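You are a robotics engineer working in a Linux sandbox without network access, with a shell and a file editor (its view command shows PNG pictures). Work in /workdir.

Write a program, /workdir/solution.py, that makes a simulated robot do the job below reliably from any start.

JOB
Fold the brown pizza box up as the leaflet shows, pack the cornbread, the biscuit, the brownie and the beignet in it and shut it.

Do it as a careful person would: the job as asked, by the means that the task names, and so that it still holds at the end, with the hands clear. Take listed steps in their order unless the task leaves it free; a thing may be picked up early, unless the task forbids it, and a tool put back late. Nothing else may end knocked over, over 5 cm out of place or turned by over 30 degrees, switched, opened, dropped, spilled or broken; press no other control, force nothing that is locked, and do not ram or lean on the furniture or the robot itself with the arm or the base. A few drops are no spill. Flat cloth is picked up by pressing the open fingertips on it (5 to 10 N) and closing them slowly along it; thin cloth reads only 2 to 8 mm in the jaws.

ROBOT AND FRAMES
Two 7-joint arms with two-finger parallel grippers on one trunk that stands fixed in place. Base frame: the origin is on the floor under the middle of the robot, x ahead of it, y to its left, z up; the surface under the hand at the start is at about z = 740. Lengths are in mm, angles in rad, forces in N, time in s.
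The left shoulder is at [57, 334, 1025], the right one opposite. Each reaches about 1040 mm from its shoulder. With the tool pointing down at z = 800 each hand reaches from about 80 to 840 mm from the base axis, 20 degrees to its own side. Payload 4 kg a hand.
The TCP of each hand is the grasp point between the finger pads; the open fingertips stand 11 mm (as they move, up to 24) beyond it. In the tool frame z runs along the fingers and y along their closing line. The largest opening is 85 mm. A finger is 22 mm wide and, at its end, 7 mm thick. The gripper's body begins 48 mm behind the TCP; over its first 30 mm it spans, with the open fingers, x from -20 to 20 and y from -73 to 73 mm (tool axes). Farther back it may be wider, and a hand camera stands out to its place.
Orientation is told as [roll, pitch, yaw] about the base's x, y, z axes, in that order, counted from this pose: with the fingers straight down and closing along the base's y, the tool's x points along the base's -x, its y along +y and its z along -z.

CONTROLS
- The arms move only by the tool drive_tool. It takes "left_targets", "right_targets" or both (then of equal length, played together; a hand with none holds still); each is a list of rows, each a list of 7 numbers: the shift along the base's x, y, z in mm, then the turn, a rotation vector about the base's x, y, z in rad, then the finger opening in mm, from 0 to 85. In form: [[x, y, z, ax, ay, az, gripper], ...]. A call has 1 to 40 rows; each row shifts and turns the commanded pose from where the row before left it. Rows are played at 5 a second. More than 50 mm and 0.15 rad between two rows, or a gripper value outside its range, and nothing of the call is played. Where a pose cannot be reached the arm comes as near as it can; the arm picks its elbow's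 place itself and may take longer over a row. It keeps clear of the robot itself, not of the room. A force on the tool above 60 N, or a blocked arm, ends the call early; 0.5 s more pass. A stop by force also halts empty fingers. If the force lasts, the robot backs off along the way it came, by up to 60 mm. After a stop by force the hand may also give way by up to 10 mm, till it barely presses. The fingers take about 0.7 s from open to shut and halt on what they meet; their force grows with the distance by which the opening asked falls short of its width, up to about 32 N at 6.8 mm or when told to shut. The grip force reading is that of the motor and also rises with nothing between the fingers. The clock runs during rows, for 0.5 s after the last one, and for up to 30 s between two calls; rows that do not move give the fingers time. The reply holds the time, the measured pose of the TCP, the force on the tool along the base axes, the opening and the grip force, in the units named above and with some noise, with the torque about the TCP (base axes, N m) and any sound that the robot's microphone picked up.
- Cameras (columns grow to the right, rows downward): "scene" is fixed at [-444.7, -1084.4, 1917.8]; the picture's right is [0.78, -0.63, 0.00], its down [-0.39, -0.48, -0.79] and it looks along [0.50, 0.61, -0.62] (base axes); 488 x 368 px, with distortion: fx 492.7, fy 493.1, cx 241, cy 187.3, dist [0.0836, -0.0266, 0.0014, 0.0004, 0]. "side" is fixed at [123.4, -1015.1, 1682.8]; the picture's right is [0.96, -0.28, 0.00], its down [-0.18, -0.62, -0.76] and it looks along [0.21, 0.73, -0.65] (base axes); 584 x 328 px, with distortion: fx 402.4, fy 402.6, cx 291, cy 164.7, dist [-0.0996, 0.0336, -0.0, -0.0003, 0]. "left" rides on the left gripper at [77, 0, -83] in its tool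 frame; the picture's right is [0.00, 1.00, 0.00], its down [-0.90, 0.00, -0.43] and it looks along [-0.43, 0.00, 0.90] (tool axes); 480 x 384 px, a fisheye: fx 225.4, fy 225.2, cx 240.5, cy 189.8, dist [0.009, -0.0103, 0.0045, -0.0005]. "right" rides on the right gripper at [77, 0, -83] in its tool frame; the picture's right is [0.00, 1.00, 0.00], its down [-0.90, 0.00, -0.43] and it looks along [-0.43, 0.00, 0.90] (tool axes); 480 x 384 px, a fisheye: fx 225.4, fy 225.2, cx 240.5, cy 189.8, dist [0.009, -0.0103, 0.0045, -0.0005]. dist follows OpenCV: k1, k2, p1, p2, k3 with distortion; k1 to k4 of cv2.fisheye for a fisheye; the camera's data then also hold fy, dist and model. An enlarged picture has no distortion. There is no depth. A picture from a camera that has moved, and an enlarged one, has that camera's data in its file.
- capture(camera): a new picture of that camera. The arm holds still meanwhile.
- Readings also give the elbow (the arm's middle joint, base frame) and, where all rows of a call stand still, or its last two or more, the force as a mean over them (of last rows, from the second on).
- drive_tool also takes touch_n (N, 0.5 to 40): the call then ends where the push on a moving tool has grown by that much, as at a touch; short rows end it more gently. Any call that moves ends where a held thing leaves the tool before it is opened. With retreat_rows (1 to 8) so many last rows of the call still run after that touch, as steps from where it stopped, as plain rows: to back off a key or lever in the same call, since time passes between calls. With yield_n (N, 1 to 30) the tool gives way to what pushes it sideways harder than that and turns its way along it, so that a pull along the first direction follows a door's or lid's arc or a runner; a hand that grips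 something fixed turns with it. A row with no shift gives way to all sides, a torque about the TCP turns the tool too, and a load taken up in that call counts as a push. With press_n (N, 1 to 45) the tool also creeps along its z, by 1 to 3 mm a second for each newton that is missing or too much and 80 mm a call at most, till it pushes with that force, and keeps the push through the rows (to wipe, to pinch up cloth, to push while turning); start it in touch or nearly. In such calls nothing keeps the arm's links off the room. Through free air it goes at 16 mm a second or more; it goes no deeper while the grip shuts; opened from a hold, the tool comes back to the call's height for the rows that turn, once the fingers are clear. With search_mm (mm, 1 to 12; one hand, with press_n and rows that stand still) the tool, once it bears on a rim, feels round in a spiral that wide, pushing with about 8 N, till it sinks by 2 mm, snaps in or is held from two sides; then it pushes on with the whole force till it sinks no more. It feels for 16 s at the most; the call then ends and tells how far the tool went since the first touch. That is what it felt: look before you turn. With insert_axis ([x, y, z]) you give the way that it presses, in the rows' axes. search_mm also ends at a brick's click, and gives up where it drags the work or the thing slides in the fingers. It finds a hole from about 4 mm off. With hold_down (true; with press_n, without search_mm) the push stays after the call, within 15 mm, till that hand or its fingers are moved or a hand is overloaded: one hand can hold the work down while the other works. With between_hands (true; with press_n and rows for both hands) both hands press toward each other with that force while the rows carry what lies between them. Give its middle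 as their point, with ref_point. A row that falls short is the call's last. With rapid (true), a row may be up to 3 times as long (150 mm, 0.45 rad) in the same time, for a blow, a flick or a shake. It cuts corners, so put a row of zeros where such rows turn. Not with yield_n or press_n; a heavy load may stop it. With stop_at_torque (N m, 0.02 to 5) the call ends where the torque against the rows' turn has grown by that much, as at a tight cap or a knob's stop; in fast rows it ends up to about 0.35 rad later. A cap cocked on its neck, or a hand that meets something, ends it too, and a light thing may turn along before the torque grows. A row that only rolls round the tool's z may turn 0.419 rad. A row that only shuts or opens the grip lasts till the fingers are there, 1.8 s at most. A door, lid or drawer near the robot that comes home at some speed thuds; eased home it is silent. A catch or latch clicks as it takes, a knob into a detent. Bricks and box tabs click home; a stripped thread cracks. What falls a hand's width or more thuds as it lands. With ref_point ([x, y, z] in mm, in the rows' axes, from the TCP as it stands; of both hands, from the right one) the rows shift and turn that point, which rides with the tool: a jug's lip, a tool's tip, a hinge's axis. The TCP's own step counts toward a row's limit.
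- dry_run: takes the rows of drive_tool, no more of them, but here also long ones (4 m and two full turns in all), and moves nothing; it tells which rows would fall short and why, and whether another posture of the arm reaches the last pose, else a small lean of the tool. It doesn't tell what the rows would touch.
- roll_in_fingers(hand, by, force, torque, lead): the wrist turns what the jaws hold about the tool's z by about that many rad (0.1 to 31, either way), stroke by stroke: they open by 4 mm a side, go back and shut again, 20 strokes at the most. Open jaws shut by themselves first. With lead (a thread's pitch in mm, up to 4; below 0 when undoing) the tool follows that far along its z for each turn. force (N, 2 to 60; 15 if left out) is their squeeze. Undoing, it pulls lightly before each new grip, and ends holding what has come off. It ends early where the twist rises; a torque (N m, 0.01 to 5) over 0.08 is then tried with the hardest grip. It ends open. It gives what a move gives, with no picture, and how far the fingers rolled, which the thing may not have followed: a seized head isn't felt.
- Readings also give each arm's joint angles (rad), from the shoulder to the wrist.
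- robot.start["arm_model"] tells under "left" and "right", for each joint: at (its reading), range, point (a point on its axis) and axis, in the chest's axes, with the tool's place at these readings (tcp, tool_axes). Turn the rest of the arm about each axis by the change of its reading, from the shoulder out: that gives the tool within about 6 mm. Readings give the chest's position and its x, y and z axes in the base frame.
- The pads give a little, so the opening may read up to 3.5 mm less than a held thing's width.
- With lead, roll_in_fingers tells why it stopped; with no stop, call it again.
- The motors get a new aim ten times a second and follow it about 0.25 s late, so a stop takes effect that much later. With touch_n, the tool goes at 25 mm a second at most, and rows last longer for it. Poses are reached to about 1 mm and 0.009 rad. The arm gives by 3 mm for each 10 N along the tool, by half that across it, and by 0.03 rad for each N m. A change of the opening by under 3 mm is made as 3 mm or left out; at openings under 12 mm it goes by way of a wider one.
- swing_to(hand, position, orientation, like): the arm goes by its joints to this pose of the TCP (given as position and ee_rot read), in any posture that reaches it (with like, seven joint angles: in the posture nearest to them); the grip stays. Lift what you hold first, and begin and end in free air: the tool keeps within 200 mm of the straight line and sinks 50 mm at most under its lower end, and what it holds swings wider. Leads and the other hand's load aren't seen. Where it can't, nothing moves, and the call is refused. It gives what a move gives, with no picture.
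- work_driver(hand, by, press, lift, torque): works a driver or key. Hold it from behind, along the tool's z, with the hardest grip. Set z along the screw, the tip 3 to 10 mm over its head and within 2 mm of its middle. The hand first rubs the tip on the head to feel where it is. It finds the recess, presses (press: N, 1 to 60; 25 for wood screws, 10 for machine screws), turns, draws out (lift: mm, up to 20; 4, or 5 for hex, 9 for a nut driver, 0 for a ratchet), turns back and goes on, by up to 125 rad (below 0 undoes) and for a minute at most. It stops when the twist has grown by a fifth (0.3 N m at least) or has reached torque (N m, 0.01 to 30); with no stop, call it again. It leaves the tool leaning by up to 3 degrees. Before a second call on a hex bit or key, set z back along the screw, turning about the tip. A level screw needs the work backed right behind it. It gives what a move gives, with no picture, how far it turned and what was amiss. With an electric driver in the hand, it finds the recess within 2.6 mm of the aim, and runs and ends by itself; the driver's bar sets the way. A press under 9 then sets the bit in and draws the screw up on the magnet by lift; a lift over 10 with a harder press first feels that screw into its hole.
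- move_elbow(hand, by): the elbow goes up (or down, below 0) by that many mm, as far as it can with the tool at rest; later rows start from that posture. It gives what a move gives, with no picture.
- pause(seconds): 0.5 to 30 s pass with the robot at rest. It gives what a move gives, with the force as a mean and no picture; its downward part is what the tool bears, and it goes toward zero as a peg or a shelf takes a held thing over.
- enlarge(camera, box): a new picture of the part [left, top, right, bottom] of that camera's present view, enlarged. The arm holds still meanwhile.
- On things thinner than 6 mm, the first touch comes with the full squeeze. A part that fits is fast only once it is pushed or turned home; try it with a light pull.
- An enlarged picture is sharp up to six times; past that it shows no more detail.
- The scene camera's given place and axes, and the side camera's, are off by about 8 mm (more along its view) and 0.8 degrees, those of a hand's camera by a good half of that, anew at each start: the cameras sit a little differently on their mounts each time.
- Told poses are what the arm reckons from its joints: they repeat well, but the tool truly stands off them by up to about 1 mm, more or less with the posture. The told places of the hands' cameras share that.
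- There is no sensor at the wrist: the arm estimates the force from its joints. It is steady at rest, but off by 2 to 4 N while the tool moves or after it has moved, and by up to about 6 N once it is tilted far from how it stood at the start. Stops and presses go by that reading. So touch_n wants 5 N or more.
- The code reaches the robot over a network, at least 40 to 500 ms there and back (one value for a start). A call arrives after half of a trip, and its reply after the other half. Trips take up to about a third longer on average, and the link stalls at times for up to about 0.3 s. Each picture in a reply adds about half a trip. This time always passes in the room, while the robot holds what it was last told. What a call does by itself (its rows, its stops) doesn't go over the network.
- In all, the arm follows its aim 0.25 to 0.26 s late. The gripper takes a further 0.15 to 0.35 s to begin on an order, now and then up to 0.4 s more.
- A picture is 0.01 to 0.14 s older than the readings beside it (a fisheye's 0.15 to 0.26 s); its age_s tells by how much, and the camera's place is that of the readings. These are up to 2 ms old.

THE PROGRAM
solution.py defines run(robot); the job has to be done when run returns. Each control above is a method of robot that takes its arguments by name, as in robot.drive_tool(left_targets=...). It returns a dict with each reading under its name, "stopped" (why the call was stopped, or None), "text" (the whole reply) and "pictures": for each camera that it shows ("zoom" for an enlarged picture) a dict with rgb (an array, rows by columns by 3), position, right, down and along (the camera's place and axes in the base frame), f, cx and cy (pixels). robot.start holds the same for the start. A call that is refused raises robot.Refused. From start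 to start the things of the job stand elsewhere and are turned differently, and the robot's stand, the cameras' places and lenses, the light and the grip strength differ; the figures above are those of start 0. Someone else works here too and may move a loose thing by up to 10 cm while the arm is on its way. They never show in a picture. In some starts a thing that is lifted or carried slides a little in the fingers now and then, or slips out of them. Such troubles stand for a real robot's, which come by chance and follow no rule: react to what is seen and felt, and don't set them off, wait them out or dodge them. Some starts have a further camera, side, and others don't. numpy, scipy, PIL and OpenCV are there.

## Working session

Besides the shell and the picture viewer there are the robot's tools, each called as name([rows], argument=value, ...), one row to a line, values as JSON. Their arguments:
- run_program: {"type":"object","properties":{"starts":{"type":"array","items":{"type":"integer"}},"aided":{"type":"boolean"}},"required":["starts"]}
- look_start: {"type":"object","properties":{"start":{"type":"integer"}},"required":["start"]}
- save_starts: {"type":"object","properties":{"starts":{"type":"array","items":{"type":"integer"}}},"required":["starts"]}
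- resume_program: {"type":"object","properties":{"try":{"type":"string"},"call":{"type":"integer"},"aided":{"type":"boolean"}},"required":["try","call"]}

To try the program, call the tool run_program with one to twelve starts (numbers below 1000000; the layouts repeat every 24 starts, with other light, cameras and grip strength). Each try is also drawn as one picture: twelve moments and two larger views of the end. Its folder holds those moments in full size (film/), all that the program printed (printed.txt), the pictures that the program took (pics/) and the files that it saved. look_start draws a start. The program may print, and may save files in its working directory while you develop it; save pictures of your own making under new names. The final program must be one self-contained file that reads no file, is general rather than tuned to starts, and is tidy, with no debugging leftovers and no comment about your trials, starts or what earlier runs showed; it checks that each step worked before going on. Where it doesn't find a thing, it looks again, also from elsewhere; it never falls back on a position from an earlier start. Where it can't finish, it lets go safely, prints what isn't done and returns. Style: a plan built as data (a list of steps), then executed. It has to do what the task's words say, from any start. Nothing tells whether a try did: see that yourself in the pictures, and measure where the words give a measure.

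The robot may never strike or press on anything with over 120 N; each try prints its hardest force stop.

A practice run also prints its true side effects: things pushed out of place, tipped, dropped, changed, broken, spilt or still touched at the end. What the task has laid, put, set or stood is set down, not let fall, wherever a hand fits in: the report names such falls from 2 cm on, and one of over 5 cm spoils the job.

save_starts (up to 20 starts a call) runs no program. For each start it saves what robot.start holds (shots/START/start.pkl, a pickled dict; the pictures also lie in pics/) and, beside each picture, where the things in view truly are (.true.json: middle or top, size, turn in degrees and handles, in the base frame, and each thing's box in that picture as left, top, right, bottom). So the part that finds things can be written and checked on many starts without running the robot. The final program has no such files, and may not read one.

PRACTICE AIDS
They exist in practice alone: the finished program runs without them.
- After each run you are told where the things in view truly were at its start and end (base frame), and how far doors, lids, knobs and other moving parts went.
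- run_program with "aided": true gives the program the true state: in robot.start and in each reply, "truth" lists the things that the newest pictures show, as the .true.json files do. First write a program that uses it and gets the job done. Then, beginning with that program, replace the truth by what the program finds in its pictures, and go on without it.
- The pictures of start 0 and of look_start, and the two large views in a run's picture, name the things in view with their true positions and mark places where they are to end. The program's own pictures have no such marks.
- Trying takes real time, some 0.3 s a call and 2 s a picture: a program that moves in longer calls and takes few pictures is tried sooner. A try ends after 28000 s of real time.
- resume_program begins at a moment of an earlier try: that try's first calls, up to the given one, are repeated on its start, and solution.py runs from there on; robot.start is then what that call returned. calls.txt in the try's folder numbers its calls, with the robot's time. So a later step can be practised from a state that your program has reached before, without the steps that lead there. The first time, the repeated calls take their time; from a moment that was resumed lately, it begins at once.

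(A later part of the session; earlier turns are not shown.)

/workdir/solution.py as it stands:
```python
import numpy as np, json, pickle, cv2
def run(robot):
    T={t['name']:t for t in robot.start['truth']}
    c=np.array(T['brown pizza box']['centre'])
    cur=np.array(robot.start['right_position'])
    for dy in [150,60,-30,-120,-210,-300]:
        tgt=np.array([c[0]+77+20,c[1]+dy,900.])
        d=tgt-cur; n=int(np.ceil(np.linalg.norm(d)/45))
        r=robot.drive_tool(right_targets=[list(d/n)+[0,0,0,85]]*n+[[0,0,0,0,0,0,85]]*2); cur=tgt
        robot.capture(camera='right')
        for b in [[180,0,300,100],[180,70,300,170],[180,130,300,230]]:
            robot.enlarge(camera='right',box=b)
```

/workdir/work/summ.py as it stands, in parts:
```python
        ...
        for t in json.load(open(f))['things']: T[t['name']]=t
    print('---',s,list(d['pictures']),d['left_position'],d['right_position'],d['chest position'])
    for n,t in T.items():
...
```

```bash
cd /workdir; python3 - <<'E'
import json,glob,numpy as np,collections
N=collections.defaultdict(list)
for s in range(24):
    T={}
    for f in glob.glob(f'shots/{s}/pics/*.true.json'):
        for t in json.load(open(f))['things']: T[t['name']]=t
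    b=T['brown pizza box']; c=np.array(b['centre']); 
    a=np.radians(b['yaw']-180)
    R=np.array([[np.cos(a),np.sin(a),0],[-np.sin(a),np.cos(a),0],[0,0,1]])
    for n,t in T.items():
        if 'pizza' in n:
            N[n].append(np.r_[R@(np.array(t.get('centre',t.get('top')))-c),R@(np.array(t.get('pivot',c))-c),R@(np.array(t.get('handles',[c])[0])-c)])
        else: N[n].append(np.zeros(1))
np.set_printoptions(precision=1,suppress=True,linewidth=200)
for n,v in N.items(): print(n,len(v),np.mean(v,0),np.std(v,0).max().round(2))
E
cat > work/cam.py <<'E'
import numpy as np, cv2, json
def load(p):
    c=json.load(open(p[:-4]+'.json'))
    c={k:(np.array(v) if isinstance(v,list) else v) for k,v in c.items()}
    c['rgb']=cv2.imread(p)[...,::-1].copy()
    return c
def proj(c,P):
    d=np.asarray(P,float)-c['position']; x=d@c['right'];y=d@c['down'];z=d@c['along']
    m=c.get('model')
    if m=='fisheye':
        r=np.hypot(x,y)+1e-9; th=np.arctan2(r,z); k=c['dist']
        td=th*(1+k[0]*th**2+k[1]*th**4+k[2]*th**6+k[3]*th**8)
        u,v=td*x/r,td*y/r
    else:
        u,v=x/z,y/z
        if m=='radial':
            k=c['dist'];r2=u*u+v*v;g=1+k[0]*r2+k[1]*r2**2+k[4]*r2**3
            u,v=u*g+2*k[2]*u*v+k[3]*(r2+2*u*u),v*g+k[2]*(r2+2*v*v)+2*k[3]*u*v
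    return np.stack([c['cx']+c['f']*u,c['cy']+c.get('fy',c['f'])*v],-1)
def ortho(c,P):
    uv=proj(c,P).astype(np.float32)
    return cv2.remap(c['rgb'],uv[...,0],uv[...,1],cv2.INTER_CUBIC),uv
E
python3 - <<'E'
import sys; sys.path.insert(0,'/workdir/work')
from cam import *
import glob
c0=np.array([445,-264.,743]); a=np.radians(-1.9)
ex=np.array([np.cos(a),np.sin(a),0]); ey=np.array([-np.sin(a),np.cos(a),0])
S=3
V,U=np.meshgrid(np.arange(-400,240,1/S),np.arange(-170,170,1/S))
P=c0+U[...,None]*ex+V[...,None]*ey
best=np.full(U.shape,1e9);out=np.zeros(U.shape+(3,),np.uint8)
for f in sorted(glob.glob('/workdir/runs/005_start10/pics/*zoom.png')):
    c=load(f); im,uv=ortho(c,P); h,w=c['rgb'].shape[:2]
    ok=(uv[...,0]>2)&(uv[...,0]<w-3)&(uv[...,1]>2)&(uv[...,1]<h-3)
    sc=np.where(ok,np.hypot(uv[...,0]-w/2,uv[...,1]-h/2),1e9)
    m=sc<best; out[m]=im[m]; best[m]=sc[m]
for v in range(-400,240,50): cv2.putText(out,str(v),(int((v+400)*S),15),0,.5,(255,255,0),1); cv2.line(out,(int((v+400)*S),0),(int((v+400)*S),25),(255,255,0))
for u in range(-150,170,50): cv2.putText(out,str(u),(0,int((u+170)*S)),0,.5,(255,255,0),1); cv2.line(out,(0,int((u+170)*S)),(25,int((u+170)*S)),(255,255,0))
cv2.imwrite('/workdir/work/ortho.png',out[...,::-1])
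E
```

```text
brown pizza box 24 [0. 0. 0. 0. 0. 0. 0. 0. 0.] 0.0
cornbread 24 [0.] 0.0
brown pizza box inside 24 [-0.1 -1.6  2.   0.   0.   0.   0.   0.   0. ] 0.47
biscuit 24 [0.] 0.0
brownie 24 [0.] 0.0
beignet 24 [0.] 0.0
brown pizza box right side 21 [-114.1    0.     0.   -86.7    0.     0.     0.     0.     0. ] 0.56
brown pizza box right front ear 19 [-114.   117.7    0.  -114.7   88.4    0.  -109.7  140.3    0. ] 0.72
brown pizza box front wall 24 [ -0.1 119.3   0.   -0.1  91.7   0.    0.    0.    0. ] 0.84
brown pizza box wall top 22 [  0.  150.2   0.   -0.  146.7   0.    0.    0.    0. ] 0.93
brown pizza box right back ear 8 [-114.2 -117.4    0.  -114.9  -88.2    0.  -109.9 -140.1    0. ] 0.69
brown pizza box inner wall 20 [ -0.1 180.7   0.    0.  153.5   0.    0.1 199.7   0. ] 1.11
brown pizza box back wall 21 [  -0.1 -119.3    0.    -0.1  -91.6    0.     0.     0.     0. ] 0.64
brown pizza box left side 24 [114.2  -0.1   0.   86.4   0.1   0.    0.    0.    0. ] 0.73
brown pizza box left front ear 19 [114.  117.6   0.  114.6  88.3   0.  102.9 140.2   0. ] 0.85
box leaflet 24 [0.] 0.0
blue serving board 17 [0.] 0.0
brown pizza box left back ear 14 [ 114.3 -117.4    0.   115.   -88.1    0.   103.2 -139.9    0. ] 0.9
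door lever 2 [0.] 0.0
brown pizza box left lid wing 4 [ 104.  -236.5    0.    82.4 -233.     0.   121.6 -249.5    0. ] 0.89
brown pizza box lid 1 [  -0.1 -233.2    0.     0.  -146.4    0.     0.     0.     0. ] 0.0
```

View /workdir/work/ortho.png

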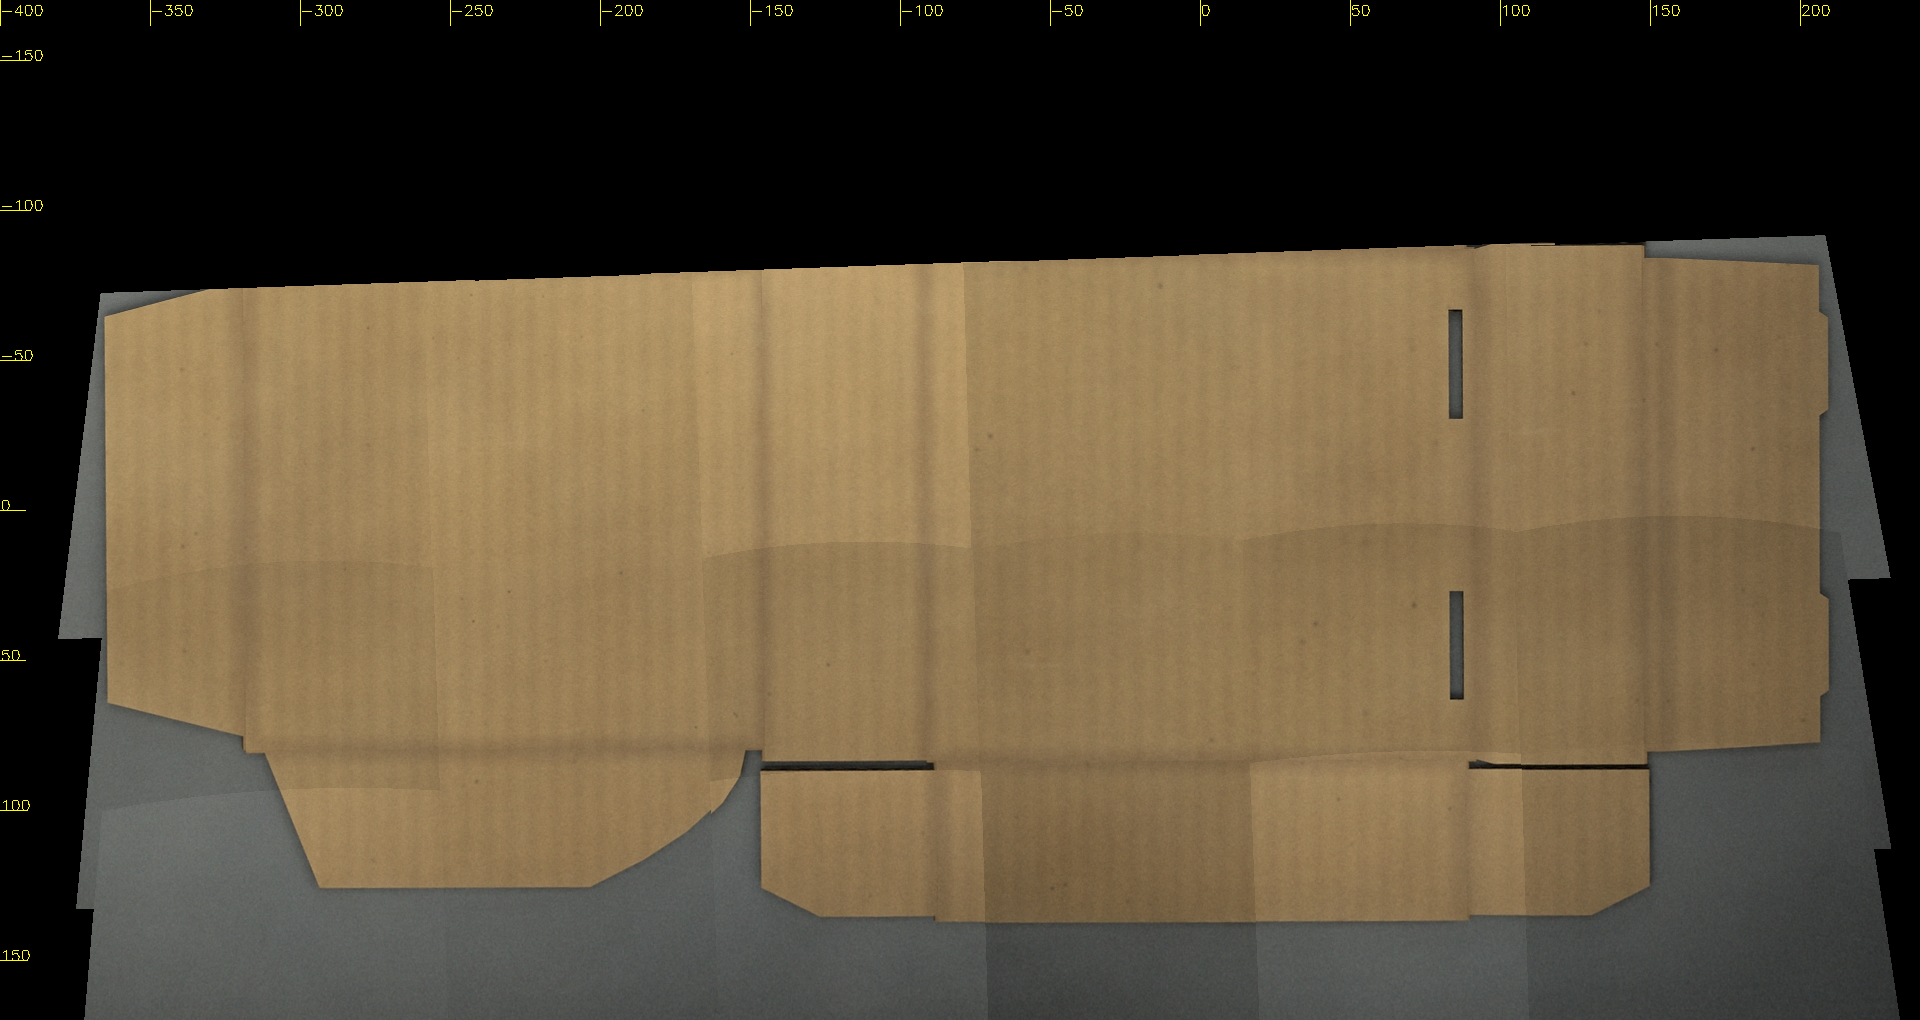

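```bash
cd /workdir
cat > work/lib.py <<'E'
import numpy as np, json, cv2
from scipy.spatial.transform import Rotation as Rot, Slerp
np.set_printoptions(precision=1,suppress=True,linewidth=200)
R0=np.diag([-1.,1,-1])
def rz(d): return Rot.from_euler('z',d,degrees=True).as_matrix()
def ry(d): return Rot.from_euler('y',d,degrees=True).as_matrix()
def rx(d): return Rot.from_euler('x',d,degrees=True).as_matrix()
def ori(yaw,lean=0,toward=0):
    """fingers down, turned by yaw; wrist leaning by lean degrees toward azimuth `toward`"""
    a=np.radians(toward); ax=np.array([-np.sin(a),np.cos(a),0])
    return Rot.from_rotvec(ax*np.radians(lean)).as_matrix()@rz(yaw)@R0
def tipz(w):
    return 24-13*(w/85.)**2.2
class Rig:
    def __init__(s,robot):
        s.r=robot; s.last=robot.start; s.p={}; s.R={}; s.g={}; s.truth={}
        s.take(robot.start)
        for h in ('left','right'):
            s.sync(h); s.g[h]=float(np.clip(round(s.last[h+'_gripper_width']),0,85))
            if s.g[h]<2: s.g[h]=0
    def take(s,r):
        if 'left_position' in r: s.last=r
        if 'truth' in r:
            s.now={t['name'].replace('brown pizza box ',''):t for t in r['truth']}; s.truth.update(s.now)
        return r
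    def meas(s,h):
        return np.array(s.last[h+'_position'],float),Rot.from_euler('xyz',s.last[h+'_ee_rot']).as_matrix()@R0
    def sync(s,h): s.p[h],s.R[h]=s.meas(h)
    def F(s,h): return np.array(s.last[h+'_ft_force'])
    def box(s):
        b=s.truth['brown pizza box']; s.c=np.array([b['centre'][0],b['centre'][1],740.]); s.yaw=(b['yaw']%360)-180; s.B=rz(s.yaw)
    def pose(s,pt,R,g=0,off=(0,0,0)):
        """fingertip centre (+off in tool axes) at box point pt"""
        R=s.B@R
        return (s.c+s.B@np.array(pt,float)-R@(np.array([0,0,tipz(g)])+np.array(off,float)),R,g)
    def tip(s,h,off=(0,0,0)):
        p,R=s.meas(h); return s.B.T@(p+R@(np.array([0,0,tipz(s.last[h+'_gripper_width'])])+np.array(off,float))-s.c)
    def go(s,left=None,right=None,step=40,turn=0.14,still=0,tag='',**kw):
        way={h:(w if isinstance(w,list) else [w]) for h,w in (('left',left),('right',right)) if w is not None}
        rows={h:[] for h in way}
        for i in range(len(next(iter(way.values())))):
            d={h:(w[i][0]-s.p[h],Rot.from_matrix(w[i][1]@s.R[h].T).as_rotvec()) for h,w in way.items()}
            n=int(max(1,*[np.ceil(max(np.linalg.norm(a)/step,np.linalg.norm(b)/turn)) for a,b in d.values()]))
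            for h,w in way.items():
                rows[h]+=[[*map(float,d[h][0]/n),*map(float,d[h][1]/n),float(w[i][2])]]*n
                s.p[h],s.R[h],s.g[h]=w[i]
        for h in way: rows[h]+=[[0,0,0,0,0,0,float(s.g[h])]]*still
        N=len(rows[h])
        for k in range(0,N,40):
            r=s.take(s.r.drive_tool(**{h+'_targets':rows[h][k:k+40] for h in rows},**kw))
            if r['stopped']: break
        err={h:s.meas(h)[0]-s.p[h] for h in way}
        if r['stopped'] or 'press_n' in kw or 'reach' in r['text']:
            for h in way: s.sync(h)
        if tag or r['stopped'] or 'reach' in r['text']: s.rep(tag,way,err)
        return r
    def rep(s,tag,hs=('left','right'),err=None):
        r=s.last
        std=('time','position','ee_rot','ft_force','wrist_torque','gripper_width','grasp_force','joint angles','elbow','chest','joints allow')
        ex=[l for l in r['text'].split('\n') if not any(k in l.split(':')[0] for k in std)]
        print(tag,'t%.0f'%r['time'],*[f"{h[0]} tip{s.tip(h)} F{s.B.T@s.F(h)} w{r[h+'_gripper_width']}"+(f" e{err[h]}" if err else '') for h in hs],'|',s.ang(),'|',*ex)
    def ang(s):
        sh=lambda n:''.join(w[0] for w in n.split()).upper() if ' ' in n else n
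        b=s.now.get('brown pizza box',{})
        return ' '.join(f"{sh(n)}{t['now']:.0f}" for n,t in s.now.items() if 'now' in t and abs(t['now'])>0.5)+f" box{b.get('centre')} {b.get('yaw')} t{b.get('tilt')}"
    def yawto(s,h,dy):
        n=int(np.ceil(abs(np.radians(dy))/0.4)); z=s.R[h][:,2]*(-np.radians(dy)/n)
        s.take(s.r.drive_tool(**{h+'_targets':[[0,0,0,*map(float,z),float(s.g[h])]]*n}))
        s.R[h]=Rot.from_rotvec(z*n).as_matrix()@s.R[h]
    def shot(s,cam,pt=None,half=150):
        if pt is None: return s.take(s.r.capture(camera=cam))['pictures'][cam]
        if cam in ('left','right'):
            p,R=s.meas(cam); c=dict(s.r.start['pictures'].get(cam,{})) or dict(f=225.,cx=240,cy=190,model='fisheye',dist=[0]*4,rgb=np.zeros((384,480)))
            c.update(position=p+R@[77,0,-83],right=R@[0,1,0],down=R@[-.9036,0,-.4284],along=R@[-.4284,0,.9036])
        else: c=FIX[cam] if cam in FIX else s.r.start['pictures'][cam]
        P=s.c+s.B@np.array(pt,float); uv=proj(c,P); hh=half*c['f']/np.linalg.norm(P-c['position'])
        H,W=c['rgb'].shape[:2]
        b=[int(max(0,uv[0]-hh)),int(max(0,uv[1]-hh)),int(min(W,uv[0]+hh)),int(min(H,uv[1]+hh))]
        return s.take(s.r.enlarge(camera=cam,box=b))['pictures']['zoom']
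FIX={}
def proj(c,P):
    d=np.asarray(P,float)-c['position']; x=d@c['right'];y=d@c['down'];z=d@c['along']
    m=c.get('model')
    if m=='fisheye':
        r=np.hypot(x,y)+1e-9; th=np.arctan2(r,z); k=c['dist']
        td=th*(1+k[0]*th**2+k[1]*th**4+k[2]*th**6+k[3]*th**8)
        u,v=td*x/r,td*y/r
    else:
        u,v=x/z,y/z
    return np.stack([c['cx']+c['f']*u,c['cy']+c.get('fy',c['f'])*v],-1)
E
cat > work/b.sh <<'E'
#!/bin/bash
cd /workdir/work; cat lib.py "$@" > ../solution.py; python3 -m py_compile ../solution.py && rm -rf ../__pycache__
E
chmod +x work/b.sh
cat > work/mont.py <<'E'
import sys,cv2,glob,numpy as np
# usage: mont.py run [pattern] [cols] [size] [first] [last]
run=sorted(glob.glob('/workdir/runs/*'))[-1] if sys.argv[1]=='-' else glob.glob('/workdir/runs/'+sys.argv[1]+'*')[0]
pat=sys.argv[2] if len(sys.argv)>2 else '*'
cols=int(sys.argv[3]) if len(sys.argv)>3 else 3; sz=int(sys.argv[4]) if len(sys.argv)>4 else 480
f=[x for x in sorted(glob.glob(run+'/pics/*'+pat+'.png')) if '/000_' not in x]
if len(sys.argv)>5: f=f[int(sys.argv[5]):(int(sys.argv[6]) if len(sys.argv)>6 else None)]
ims=[]
for x in f:
    im=cv2.imread(x); k=sz/max(im.shape[:2]); im=cv2.resize(im,None,fx=k,fy=k,interpolation=cv2.INTER_AREA)
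    o=np.zeros((sz,sz,3),np.uint8); o[:im.shape[0],:im.shape[1]]=im[:sz,:sz]; cv2.putText(o,x.split('/')[-1][:-4],(3,14),0,.5,(0,255,255),1); ims.append(o)
while len(ims)%cols: ims.append(np.zeros((sz,sz,3),np.uint8))
cv2.imwrite('/workdir/work/m.png',np.vstack([np.hstack(ims[i:i+cols]) for i in range(0,len(ims),cols)]))
print(run,len(f))
E
cat > work/e1.py <<'E'
def run(robot):
    g=Rig(robot); g.box()
    # fingertip calibration on bare table (right hand), near side
    for w in (0,30,60,85):
        g.go(right=g.pose((-175,-200,12),ori(0),w),still=3)
        g.go(right=g.pose((-175,-200,-6),ori(0),w),step=2,touch_n=6,tag=f'touch{w}')
        print('  tcp',g.meas('right')[0])
        g.go(right=(g.p['right'],g.R['right'],w),still=3,tag='  still')
    g.go(right=g.pose((-175,-200,12),ori(0),0),still=3)
    for z in (2,1,0,-1,-2,-4,-6,-2,10):
        g.go(right=g.pose((-175,-200,z),ori(0),0),still=3,tag=f'z{z}')
    # look at the right gripper with the left camera
    g.go(right=g.pose((0,0,120),ori(0),0))
    g.go(left=g.pose((-20,260,170),ori(0,70,90),85),tag='l')
    g.shot('left'); g.shot('left',(0,0,200),130)
    g.yawto('right',-90)
    g.shot('left',(0,0,200),130); g.shot('left',(0,0,140),40)
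    g.go(right=(g.p['right'],g.R['right'],85),still=3)
    g.shot('left',(0,0,200),130)
    g.shot('scene',(0,0,200),200)
E
work/b.sh e1.py
```

```text
(no output)
```

run_program(starts=[10], aided=true)

```text
start 10: the program ran to its end; ended at 52 s after 32 calls; force stops 0; side effects: none; picture: runs/006_start10/film.png
truly, at the start (base frame, mm): brown pizza box middle [445.0, -264.0, 741.0], turned 178.0 degrees; cornbread middle [370.0, 222.0, 764.0], turned -91.0 degrees; brown pizza box inside top [445.0, -265.0, 743.0], turned 178.0 degrees; biscuit middle [363.0, 137.0, 765.0], turned -95.0 degrees; brownie middle [455.0, 215.0, 762.0], turned -98.0 degrees; beignet middle [448.0, 130.0, 764.0], turned -88.0 degrees; box leaflet middle [624.0, 192.0, 873.0], turned -92.0 degrees; blue serving board middle [409.0, 176.0, 745.0], turned -95.0 degrees; brown pizza box left front ear middle [563.0, -150.0, 741.0], turned to -0.0 degrees (shut 90.0, open 0.0); brown pizza box front wall middle [449.0, -144.0, 741.0], turned to -0.0 degrees (shut 90.0, open 0.0); brown pizza box wall top middle [450.0, -113.0, 741.0], turned to -0.0 degrees (shut 90.0, open 0.0); brown pizza box left side middle [559.0, -267.0, 741.0], turned to -0.0 degrees (shut 90.0, open 0.0); brown pizza box inner wall middle [451.0, -83.0, 741.0], turned to -0.0 degrees (shut 90.0, open 0.0); brown pizza box right front ear middle [335.0, -142.0, 741.0], turned to -0.0 degrees (shut 90.0, open 0.0); brown pizza box right side middle [331.0, -260.0, 741.0], turned to -0.0 degrees (shut 90.0, open 0.0); brown pizza box left back ear middle [555.0, -385.0, 741.0], turned to 0.0 degrees (shut 90.0, open 0.0)
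truly, at the end (base frame, mm): brown pizza box middle [445.0, -264.0, 741.0], turned 178.0 degrees; cornbread middle [370.0, 222.0, 764.0], turned -91.0 degrees; brown pizza box inside top [445.0, -265.0, 743.0], turned 178.0 degrees; biscuit middle [363.0, 137.0, 765.0], turned -95.0 degrees; brownie middle [455.0, 215.0, 762.0], turned -98.0 degrees; beignet middle [448.0, 130.0, 764.0], turned -88.0 degrees; brown pizza box right side middle [331.0, -260.0, 741.0], turned to -0.0 degrees (shut 90.0, open 0.0); brown pizza box left side middle [559.0, -267.0, 741.0], turned to -0.0 degrees (shut 90.0, open 0.0); brown pizza box back wall middle [441.0, -383.0, 741.0], turned to -0.0 degrees (shut 90.0, open 0.0); brown pizza box front wall middle [449.0, -144.0, 741.0], turned to -0.0 degrees (shut 90.0, open 0.0); brown pizza box inner wall middle [451.0, -83.0, 741.0], turned to -0.0 degrees (shut 90.0, open 0.0); brown pizza box wall top middle [450.0, -113.0, 741.0], turned to -0.0 degrees (shut 90.0, open 0.0); brown pizza box right back ear middle [327.0, -377.0, 741.0], turned to 0.0 degrees (shut 90.0, open 0.0); brown pizza box left back ear middle [555.0, -385.0, 741.0], turned to 0.0 degrees (shut 90.0, open 0.0); brown pizza box right front ear middle [335.0, -142.0, 741.0], turned to -0.0 degrees (shut 90.0, open 0.0); brown pizza box left front ear middle [563.0, -150.0, 741.0], turned to -0.0 degrees (shut 90.0, open 0.0)
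truly, parts that move: brown pizza box left front ear turns from 90 (shut) to 0 (open) degrees: -0 at the start, -0 to -0 on the way, -0 at the end; brown pizza box front wall turns from 90 (shut) to 0 (open) degrees: -0 at the start, -0 to -0 on the way, -0 at the end; brown pizza box wall top turns from 90 (shut) to 0 (open) degrees: -0 at the start, -0 to -0 on the way, -0 at the end; brown pizza box left side turns from 90 (shut) to 0 (open) degrees: -0 at the start, -0 to -0 on the way, -0 at the end; brown pizza box inner wall turns from 90 (shut) to 0 (open) degrees: -0 at the start, -0 to -0 on the way, -0 at the end; brown pizza box right front ear turns from 90 (shut) to 0 (open) degrees: -0 at the start, -0 to -0 on the way, -0 at the end; brown pizza box right side turns from 90 (shut) to 0 (open) degrees: -0 at the start, -0 to -0 on the way, -0 at the end; brown pizza box left back ear turns from 90 (shut) to 0 (open) degrees: 0 at the start, 0 to 0 on the way, 0 at the end
1, 0.87]
touch60 t17 r tip[-176.1 -200.5   -6.6] F[2.6 1.  0.3] w60.2 e[-1.1 -0.4 -0.7] |  box[445.0, -264.0, 741.0] 178.0 t0 |
  tcp [ 262.  -458.2  751.3]
  still t19 r tip[-175.8 -200.9   -6.3] F[2.4 0.8 0.4] w60.2 e[-0.8 -0.8 -0.4] |  box[445.0, -264.0, 741.0] 178.0 t0 | left_mean force: [1.06, -0.6, 0.9] right_mean force: [2.47, 0.86, 0.35]
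touch85 t23 r tip[-175.6 -200.9   -6.1] F[1.  1.2 1.6] w84.8 e[-0.6 -0.8  0. ] |  box[445.0, -264.0, 741.0] 178.0 t0 |
  tcp [ 262.5 -458.6  745. ]
  still t24 r tip[-175.4 -201.    -5.9] F[0.8 1.2 1.5] w84.8 e[-0.4 -0.9  0.2] |  box[445.0, -264.0, 741.0] 178.0 t0 | left_mean force: [1.21, -0.4, 0.13] right_mean force: [0.9, 1.21, 1.56]
z2 t28 r tip[-175.5 -201.     1.4] F[2.1 0.7 1.5] w0.0 e[-0.4 -0.9 -0.6] |  box[445.0, -264.0, 741.0] 178.0 t0 | left_mean force: [-0.5, -0.47, 0.72] right_mean force: [1.82, 0.22, 1.28]
z1 t29 r tip[-175.4 -201.     0.4] F[-0.4  1.8  1.1] w0.0 e[-0.3 -0.9 -0.6] |  box[445.0, -264.0, 741.0] 178.0 t0 | left_mean force: [-0.51, -0.48, 0.68] right_mean force: [-0.17, 1.57, 0.85]
z0 t30 r tip[-175.4 -201.1   -0.7] F[1.9 2.8 3.6] w0.0 e[-0.3 -1.  -0.7] |  box[445.0, -264.0, 741.0] 178.0 t0 | left_mean force: [-0.52, -0.51, 0.7] right_mean force: [1.81, 2.76, 3.37]
z-1 t32 r tip[-175.5 -201.    -1.5] F[1.8 1.9 2.5] w0.0 e[-0.4 -0.9 -0.5] |  box[445.0, -264.0, 741.0] 178.0 t0 | left_mean force: [-0.53, -0.52, 0.66] right_mean force: [1.74, 2.09, 2.29]
z-2 t33 r tip[-175.3 -201.1   -2.7] F[1.7 0.2 2.7] w0.0 e[-0.2 -1.  -0.7] |  box[445.0, -264.0, 741.0] 178.0 t0 | left_mean force: [-0.55, -0.52, 0.66] right_mean force: [1.8, 0.17, 2.82]
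z-4 t35 r tip[-175.3 -201.1   -4.5] F[1.6 1.  0.7] w0.0 e[-0.2 -1.  -0.5] |  box[445.0, -264.0, 741.0] 178.0 t0 | left_mean force: [-0.55, -0.53, 0.67] right_mean force: [1.62, 0.88, 0.66]
z-6 t36 r tip[-176.3 -200.7   -6.3] F[1.6 0.6 1.8] w0.0 e[-1.2 -0.6 -0.3] |  box[445.0, -264.0, 741.0] 178.0 t0 | left_mean force: [-0.55, -0.54, 0.71] right_mean force: [1.74, 0.52, 1.76]
z-2 t38 r tip[-175.9 -200.6   -2.6] F[-1.2  0.6 -0.8] w0.0 e[-0.8 -0.5 -0.6] |  box[445.0, -264.0, 741.0] 178.0 t0 | left_mean force: [-0.59, -0.54, 0.7] right_mean force: [-0.75, 0.81, -0.43]
z10 t39 r tip[-175.6 -200.5    8.9] F[0.9 0.6 1.7] w0.0 e[-0.5 -0.4 -1.1] |  box[445.0, -264.0, 741.0] 178.0 t0 | left_mean force: [-0.69, -0.48, 0.55] right_mean force: [0.63, 0.71, 1.05]
l t45 l tip[-19.4 259.7 170. ] F[4.7 2.1 4.3] w85.1 e[ 0.6 -0.4  0. ] |  box[445.0, -264.0, 741.0] 178.0 t0 |
```

```bash
cd /workdir; python3 work/mont.py - '*' 3 480
```

```text
/workdir/runs/006_start10 6
```

View /workdir/work/m.png

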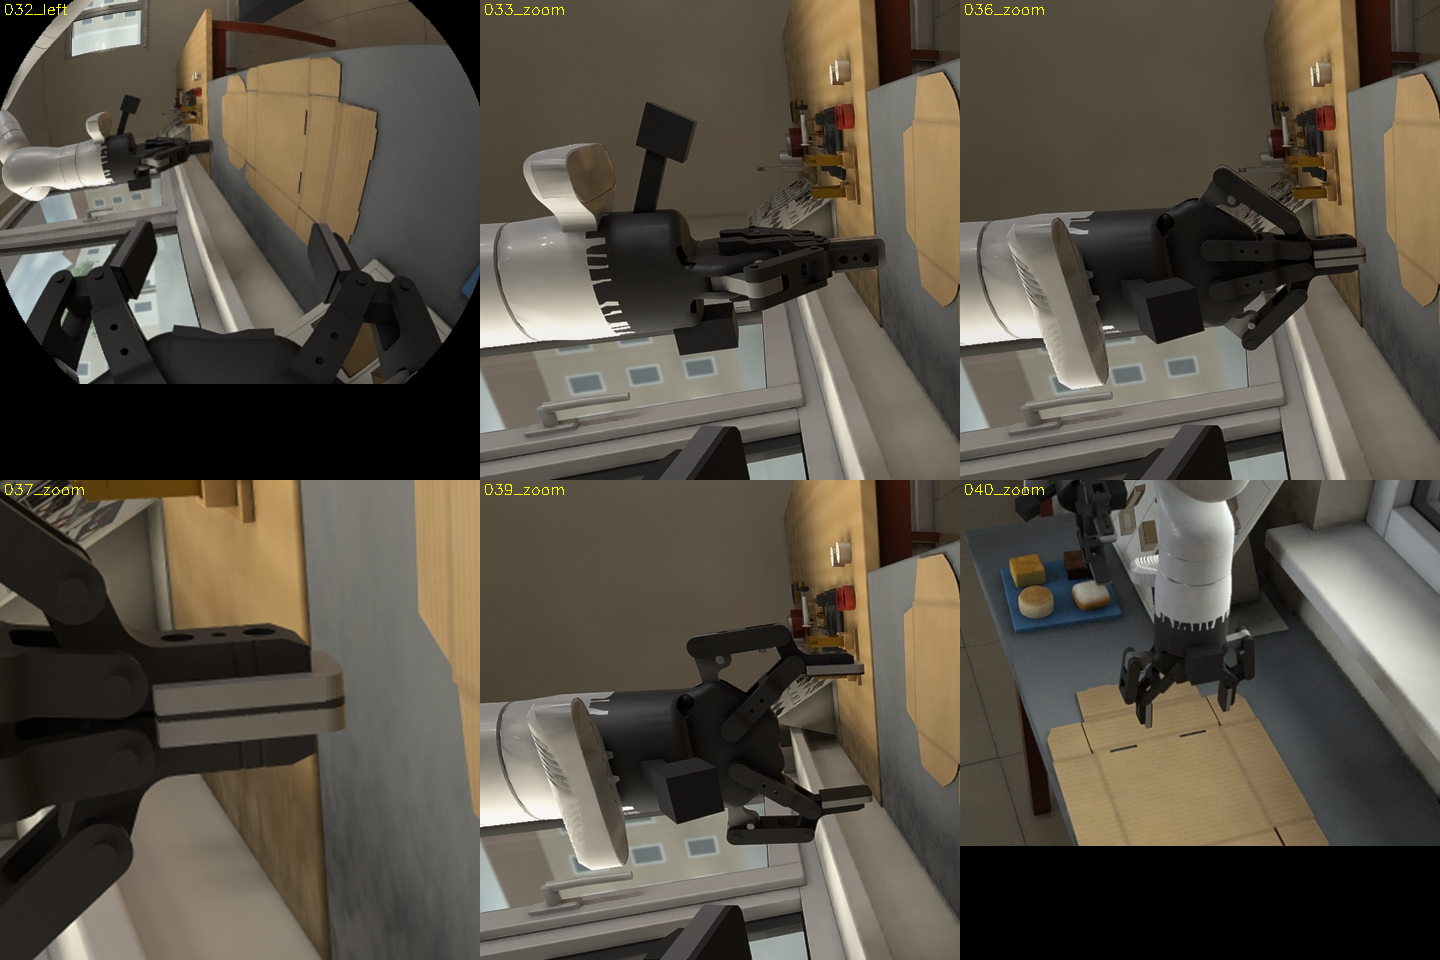

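```bash
cd /workdir; python3 - <<'E'
s=open('work/lib.py').read()
s=s.replace("return 24-13*(w/85.)**2.2","return 10.5+np.sqrt(57.1**2-(w/2-4.9)**2)-43")
open('work/lib.py','w').write(s)
E
cat > work/e2.py <<'E'
def run(robot):
    g=Rig(robot); g.box()
    for w in (85,45,0):
        g.go(right=g.pose((165,-200,12),ori(0),w),still=3)
        g.go(right=g.pose((165,-200,-6),ori(0),w),step=2,touch_n=6,tag=f'touch{w}')
        g.go(right=(g.p['right'],g.R['right'],w),still=3,tag='  still')
    g.go(right=g.pose((165,-200,12),ori(0),0),still=3)
    for z in (1,0,-1,-2,-4,-6,-2,10):
        g.go(right=g.pose((165,-200,z),ori(0),0),still=3,tag=f'z{z}')
    g.go(right=g.pose((165,-60,60),ori(0),0))
    RL=ori(0,30,110)
    g.go(left=g.pose((-40,60,60),RL,0),tag='l')
    g.go(left=g.pose((-40,60,12),RL,0),tag='l')
    g.go(left=g.pose((-40,60,-1),RL,0),step=3,still=2,tag='hold')
    R=ori(0)
    g.go(right=g.pose((141+11+6,-50,10),R,0))
    g.go(right=g.pose((141+11+6,-50,0.3),R,0),step=3,still=2,tag='down')
    for u in (143,141,139,137):
        g.go(right=g.pose((u+11,-50,0.3),R,0),still=2,tag=f'u{u}')
    L=52
    for a in (5,10,20,30,45,60):
        t=np.radians(a)
        g.go(right=g.pose((86.5+L*np.cos(t)+11+1.5*np.sin(t),-50,0.3+L*np.sin(t)*(1 if a<25 else .8)),R,0),step=3,still=2,tag=f'a{a}')
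    g.shot('right')
    g.go(right=g.pose((86.5+13,-50,35),R,0),step=3,still=2,tag='90')
    g.go(right=g.pose((86.5+50,-50,35),R,0),step=5,still=2,tag='rel')
    g.take(robot.pause(seconds=10)); g.rep('10s')
    for d in (10,20,30,40):
        g.go(right=g.pose((86.5+13-d,-50,35),R,0),step=3,still=2,tag=f'over{d}')
        g.go(right=g.pose((86.5+40,-50,35),R,0),step=5,still=2,tag='rel')
    g.take(robot.pause(seconds=20)); g.rep('20s')
    g.shot('scene',(0,0,20),200)
E
work/b.sh e2.py
```

```text
(no output)
```

run_program(starts=[10], aided=true)

```text
start 10: the program ran to its end; ended at 129 s after 48 calls; force stops 0; side effects: pizza box is still touched; picture: runs/007_start10/film.png
truly, at the start (base frame, mm): brown pizza box middle [445.0, -264.0, 741.0], turned 178.0 degrees; cornbread middle [370.0, 222.0, 764.0], turned -91.0 degrees; brown pizza box inside top [445.0, -265.0, 743.0], turned 178.0 degrees; biscuit middle [363.0, 137.0, 765.0], turned -95.0 degrees; brownie middle [455.0, 215.0, 762.0], turned -98.0 degrees; beignet middle [448.0, 130.0, 764.0], turned -88.0 degrees; box leaflet middle [624.0, 192.0, 873.0], turned -92.0 degrees; blue serving board middle [409.0, 176.0, 745.0], turned -95.0 degrees; brown pizza box left front ear middle [563.0, -150.0, 741.0], turned to -0.0 degrees (shut 90.0, open 0.0); brown pizza box front wall middle [449.0, -144.0, 741.0], turned to -0.0 degrees (shut 90.0, open 0.0); brown pizza box wall top middle [450.0, -113.0, 741.0], turned to -0.0 degrees (shut 90.0, open 0.0); brown pizza box left side middle [559.0, -267.0, 741.0], turned to -0.0 degrees (shut 90.0, open 0.0); brown pizza box inner wall middle [451.0, -83.0, 741.0], turned to -0.0 degrees (shut 90.0, open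 0.0); brown pizza box right front ear middle [335.0, -142.0, 741.0], turned to -0.0 degrees (shut 90.0, open 0.0); brown pizza box right side middle [331.0, -260.0, 741.0], turned to -0.0 degrees (shut 90.0, open 0.0); brown pizza box left back ear middle [555.0, -385.0, 741.0], turned to 0.0 degrees (shut 90.0, open 0.0)
truly, at the end (base frame, mm): brown pizza box middle [444.0, -266.0, 741.0], turned 177.0 degrees; cornbread middle [370.0, 222.0, 764.0], turned -91.0 degrees; brown pizza box inside top [444.0, -267.0, 743.0], turned 177.0 degrees; biscuit middle [363.0, 137.0, 765.0], turned -95.0 degrees; brownie middle [455.0, 215.0, 762.0], turned -98.0 degrees; beignet middle [448.0, 130.0, 764.0], turned -88.0 degrees; brown pizza box front wall middle [450.0, -146.0, 741.0], turned to 0.0 degrees (shut 90.0, open 0.0); brown pizza box left side middle [558.0, -271.0, 742.0], turned to 1.1 degrees (shut 90.0, open 0.0); brown pizza box right front ear middle [336.0, -143.0, 742.0], turned to 0.0 degrees (shut 90.0, open 0.0); brown pizza box left back ear middle [552.0, -388.0, 742.0], turned to -0.0 degrees (shut 90.0, open 0.0); brown pizza box wall top middle [451.0, -116.0, 742.0], turned to -0.0 degrees (shut 90.0, open 0.0); brown pizza box right side middle [330.0, -260.0, 741.0], turned to 0.0 degrees (shut 90.0, open 0.0); brown pizza box inner wall middle [452.0, -85.0, 742.0], turned to -0.0 degrees (shut 90.0, open 0.0); brown pizza box back wall middle [438.0, -385.0, 741.0], turned to 0.0 degrees (shut 90.0, open 0.0); brown pizza box left front ear middle [563.0, -154.0, 742.0], turned to -0.0 degrees (shut 90.0, open 0.0); brown pizza box left lid wing middle [536.0, -507.0, 742.0], turned to -0.0 degrees (shut 90.0, open 0.0)
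truly, parts that move: brown pizza box left front ear turns from 90 (shut) to 0 (open) degrees: -0 at the start, -0 to -0 on the way, -0 at the end; brown pizza box front wall turns from 90 (shut) to 0 (open) degrees: -0 at the start, -0 to -0 on the way, 0 at the end; brown pizza box wall top turns from 90 (shut) to 0 (open) degrees: -0 at the start, -0 to -0 on the way, -0 at the end; brown pizza box left side turns from 90 (shut) to 0 (open) degrees: -0 at the start, -0 to 1.2 on the way, 1.1 at the end; brown pizza box inner wall turns from 90 (shut) to 0 (open) degrees: -0 at the start, -0 to -0 on the way, -0 at the end; brown pizza box right front ear turns from 90 (shut) to 0 (open) degrees: -0 at the start, -0 to -0 on the way, 0 at the end; brown pizza box right side turns from 90 (shut) to 0 (open) degrees: -0 at the start, -0 to -0 on the way, 0 at the end; brown pizza box left back ear turns from 90 (shut) to 0 (open) degrees: 0 at the start, 0 to 0 on the way, -0 at the end
.8 -0.6] w0.0 e[0.6 0.5 0.3] | LS1 box[444.0, -265.0, 741.0] 177.0 t0 | left_mean force: [-0.01, 2.84, 11.71] right_mean force: [1.92, 0.48, -0.44]
90 t62 r tip[ 99.9 -50.5  35.2] F[1.4 1.  1. ] w0.0 e[ 0.4 -0.6  0.2] | LS1 box[444.0, -265.0, 741.0] 177.0 t0 | left_mean force: [0.03, 2.78, 11.72] right_mean force: [1.3, 1.02, 0.88]
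rel t65 r tip[136.2 -50.   35.1] F[ 1.3 -0.5  0.5] w0.0 e[-0.3 -0.1  0.1] | LS1 box[444.0, -265.0, 741.0] 177.0 t0 | left_mean force: [0.08, 2.71, 11.68] right_mean force: [1.15, -0.35, 0.46]
10s t75 l tip[-38.8  59.5   5.1] F[ 0.1  2.4 11.5] w0.0 r tip[136.2 -50.   35.3] F[ 1.3 -0.8  0.5] w0.0 | LS1 box[444.0, -265.0, 741.0] 177.0 t0 | left_mean force: [0.17, 2.55, 11.55] right_mean force: [1.25, -0.65, 0.37]
over10 t80 r tip[ 89.8 -50.7  35.6] F[ 4.1  2.1 -0.4] w0.0 e[ 0.3 -0.8  0.6] | LS1 box[444.0, -265.0, 741.0] 177.0 t0 | left_mean force: [0.31, 2.36, 11.4] right_mean force: [4.09, 1.91, -0.1]
rel t82 r tip[126.1 -50.8  35.6] F[0.  1.7 1.4] w0.0 e[-0.4 -0.8  0.6] | LS1 box[444.0, -265.0, 741.0] 177.0 t0 | left_mean force: [0.31, 2.29, 11.36] right_mean force: [0.25, 1.54, 0.88]
over20 t87 r tip[ 80.8 -50.6  35.7] F[ 0.6 -0.4  0.4] w0.0 e[ 1.3 -0.7  0.7] | LS1 box[444.0, -266.0, 741.0] 177.0 t0 | left_mean force: [0.39, 2.27, 11.36] right_mean force: [0.71, -0.32, 0.36]
rel t90 r tip[127.8 -51.2  35.3] F[-0.3  1.9 -0.3] w0.0 e[ 1.3 -1.3  0.3] | LS1 box[444.0, -266.0, 741.0] 177.0 t0 | left_mean force: [0.35, 2.23, 11.32] right_mean force: [-0.1, 1.56, -0.41]
over30 t95 r tip[ 71.3 -50.9  35.5] F[ 4.4 -1.2  1.6] w0.0 e[ 1.8 -1.   0.5] | LS1 box[444.0, -266.0, 741.0] 177.0 t0 | left_mean force: [0.45, 2.16, 11.36] right_mean force: [4.13, -1.11, 1.49]
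rel t98 r tip[128.2 -51.7  35.6] F[1.8 1.4 0.9] w0.0 e[ 1.7 -1.8  0.6] | LS1 box[444.0, -266.0, 741.0] 177.0 t0 | left_mean force: [0.46, 2.09, 11.31] right_mean force: [1.28, 1.34, -0.01]
over40 t104 r tip[ 61.4 -51.2  35.6] F[4.6 1.5 0.5] w0.0 e[ 1.9 -1.4  0.6] | LS1 box[444.0, -266.0, 741.0] 177.0 t0 | left_mean force: [0.57, 2.03, 11.29] right_mean force: [4.37, 0.64, 0.57]
rel t108 r tip[128.5 -52.3  35.6] F[0.5 0.5 1.5] w0.0 e[ 1.9 -2.4  0.6] | LS1 box[444.0, -266.0, 741.0] 177.0 t0 | left_mean force: [0.62, 2.05, 11.36] right_mean force: [0.54, 0.36, 1.29]
20s t129 l tip[-38.5  59.2   4.9] F[ 0.7  1.8 11.3] w0.0 r tip[128.5 -52.3  35.6] F[0.6 0.5 1.4] w0.0 | LS1 box[444.0, -266.0, 741.0] 177.0 t0 | left_mean force: [0.74, 1.92, 11.28] right_mean force: [0.58, 0.45, 1.45]
```

```bash
cd /workdir; cat > work/p.sh <<'E'
#!/bin/bash
d=$(ls -d /workdir/runs/* | tail -1); [ -n "$1" ] && d=$(ls -d /workdir/runs/$1*)
sed -e 's/left_mean force.*right_mean force: \[[^]]*\]//' $d/printed.txt | cut -c1-260
E
chmod +x work/p.sh; work/p.sh | head -30; python3 work/mont.py - '*' 2 480
```

```text
touch85 t6 r tip[ 165.4 -200.1    0.5] F[-0.5  1.7  1.2] w85.1 e[ 0.4 -0.2  6.4] |  box[445.0, -264.0, 741.0] 178.0 t0 | stopped in row 9 (right hand): the force on the tool changed by as much as was asked; the commanded pose now lies on the row's line, as far
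  still t8 r tip[ 165.6 -200.2    0.6] F[-0.   1.4  0.8] w85.1 e[ 0.2 -0.1  0.1] |  box[445.0, -264.0, 741.0] 178.0 t0 | 
touch45 t11 r tip[ 164.9 -199.2   -0.2] F[2.  0.6 1.9] w45.1 e[-0.1  0.7  5.8] |  box[445.0, -264.0, 741.0] 178.0 t0 | stopped in row 9 (right hand): the force on the tool changed by as much as was asked; the commanded pose now lies on the row's line, as far a
  still t13 r tip[ 165.1 -199.3   -0.2] F[2.6 0.8 1. ] w45.1 e[ 0.2 -0.1  0. ] |  box[445.0, -264.0, 741.0] 178.0 t0 | 
touch0 t17 r tip[ 164.8 -200.1   -0.4] F[2.2 2.1 3. ] w0.0 e[-0.1  0.   5.6] |  box[445.0, -264.0, 741.0] 178.0 t0 | stopped in row 8 (right hand): the force on the tool changed by as much as was asked; the commanded pose now lies on the row's line, as far alo
  still t18 r tip[ 164.8 -200.1   -0.4] F[2.  2.5 2.7] w0.0 e[0. 0. 0.] |  box[445.0, -264.0, 741.0] 178.0 t0 | 
z1 t21 r tip[ 164.5 -200.2    0.7] F[0.8 0.5 1.5] w0.0 e[-0.5 -0.3 -0.3] |  box[445.0, -264.0, 741.0] 178.0 t0 | 
z0 t23 r tip[ 165.4 -200.5    0. ] F[-1.   0.5 -0.7] w0.0 e[ 0.4 -0.6  0. ] |  box[445.0, -264.0, 741.0] 178.0 t0 | 
z-1 t24 r tip[ 165.7 -200.4   -0.4] F[1.4 1.8 1.8] w0.0 e[ 0.7 -0.6  0.6] |  box[445.0, -264.0, 741.0] 178.0 t0 | 
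z-2 t26 r tip[ 165.3 -200.3   -0.4] F[0.7 0.7 3. ] w0.0 e[ 0.3 -0.4  1.6] |  box[445.0, -264.0, 741.0] 178.0 t0 | 
z-4 t27 r tip[ 165.3 -200.3   -0.4] F[-0.4  1.   6.2] w0.0 e[ 0.3 -0.4  3.6] |  box[445.0, -264.0, 741.0] 178.0 t0 | 
z-6 t29 r tip[ 165.3 -200.3   -0.4] F[-1.7  1.   9.9] w0.0 e[ 0.3 -0.4  5.6] |  box[445.0, -264.0, 741.0] 178.0 t0 | 
z-2 t30 r tip[ 165.3 -200.3   -0.4] F[0.9 0.7 3.1] w0.0 e[ 0.3 -0.4  1.6] |  box[445.0, -264.0, 741.0] 178.0 t0 | 
z10 t32 r tip[ 164.8 -200.2    9.7] F[ 1.   0.7 -0.4] w0.0 e[-0.2 -0.3 -0.3] |  box[445.0, -264.0, 741.0] 178.0 t0 | 
l t37 l tip[-39.   60.8  60.6] F[2.2 1.  1.2] w0.0 e[1.  0.8 0.6] |  box[445.0, -264.0, 741.0] 178.0 t0 |
l t38 l tip[-39.4  60.5  12.3] F[1.5 1.3 2.9] w0.0 e[0.6 0.5 0.3] |  box[445.0, -264.0, 741.0] 178.0 t0 |
hold t40 l tip[-38.7  60.6   5. ] F[-0.1  3.9 12. ] w0.0 e[1.4 0.6 5.9] |  box[445.0, -264.0, 741.0] 178.0 t0 | 
down t43 r tip[158.  -50.2   0.6] F[ 2.5 -0.1  1.8] w0.0 e[ 0.  -0.2  0.3] |  box[445.0, -264.0, 741.0] 178.0 t0 | 
u143 t44 r tip[154.1 -50.4   0.9] F[2.9 0.2 2.4] w0.0 e[ 0.1 -0.5  0.6] |  box[445.0, -264.0, 741.0] 178.0 t0 | 
u141 t46 r tip[152.3 -50.9  -0.2] F[4.4 0.1 0. ] w0.0 e[ 0.2 -0.9 -0.5] |  box[445.0, -264.0, 741.0] 178.0 t0 | 
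u139 t47 r tip[151.9 -51.4   0.3] F[ 4.8 -0.3  0. ] w0.0 e[ 1.7 -1.5  0. ] | LS1 box[445.0, -265.0, 741.0] 178.0 t0 | 
u137 t48 r tip[151.3 -52.    0.7] F[ 5.7 -0.5  0. ] w0.0 e[ 3.1 -2.1  0.4] | LS1 box[444.0, -265.0, 741.0] 178.0 t0 | 
a5 t50 r tip[149.6 -50.2   5. ] F[ 2.4 -0.   0.6] w0.0 e[ 0.2 -0.2  0.2] | LS1 box[444.0, -265.0, 741.0] 177.0 t0 | 
a10 t51 r tip[149.1 -49.8   9.2] F[-0.1 -1.4 -2. ] w0.0 e[ 0.2  0.2 -0.1] | LS1 box[444.0, -265.0, 741.0] 177.0 t0 | 
a20 t53 r tip[147.4 -49.9  18. ] F[ 1.5 -0.4 -1.2] w0.0 e[ 0.6 -0.  -0.1] | LS1 box[444.0, -265.0, 741.0] 177.0 t0 | 
a30 t55 r tip[143.1 -50.   20.8] F[3.9 1.3 0.1] w0.0 e[-0.2 -0.  -0.3] | LS1 box[444.0, -265.0, 741.0] 177.0 t0 | 
a45 t57 r tip[135.4 -49.9  29.8] F[ 2.7  0.8 -0.5] w0.0 e[0.1 0.1 0.1] | LS1 box[444.0, -265.0, 741.0] 177.0 t0 | 
a60 t59 r tip[125.4 -49.4  36.6] F[ 1.9  0.8 -0.6] w0.0 e[0.6 0.5 0.3] | LS1 box[444.0, -265.0, 741.0] 177.0 t0 | 
90 t62 r tip[ 99.9 -50.5  35.2] F[1.4 1.  1. ] w0.0 e[ 0.4 -0.6  0.2] | LS1 box[444.0, -265.0, 741.0] 177.0 t0 | 
rel t65 r tip[136.2 -50.   35.1] F[ 1.3 -0.5  0.5] w0.0 e[-0.3 -0.1  0.1] | LS1 box[444.0, -265.0, 741.0] 177.0 t0 | 
/workdir/runs/007_start10 2
```

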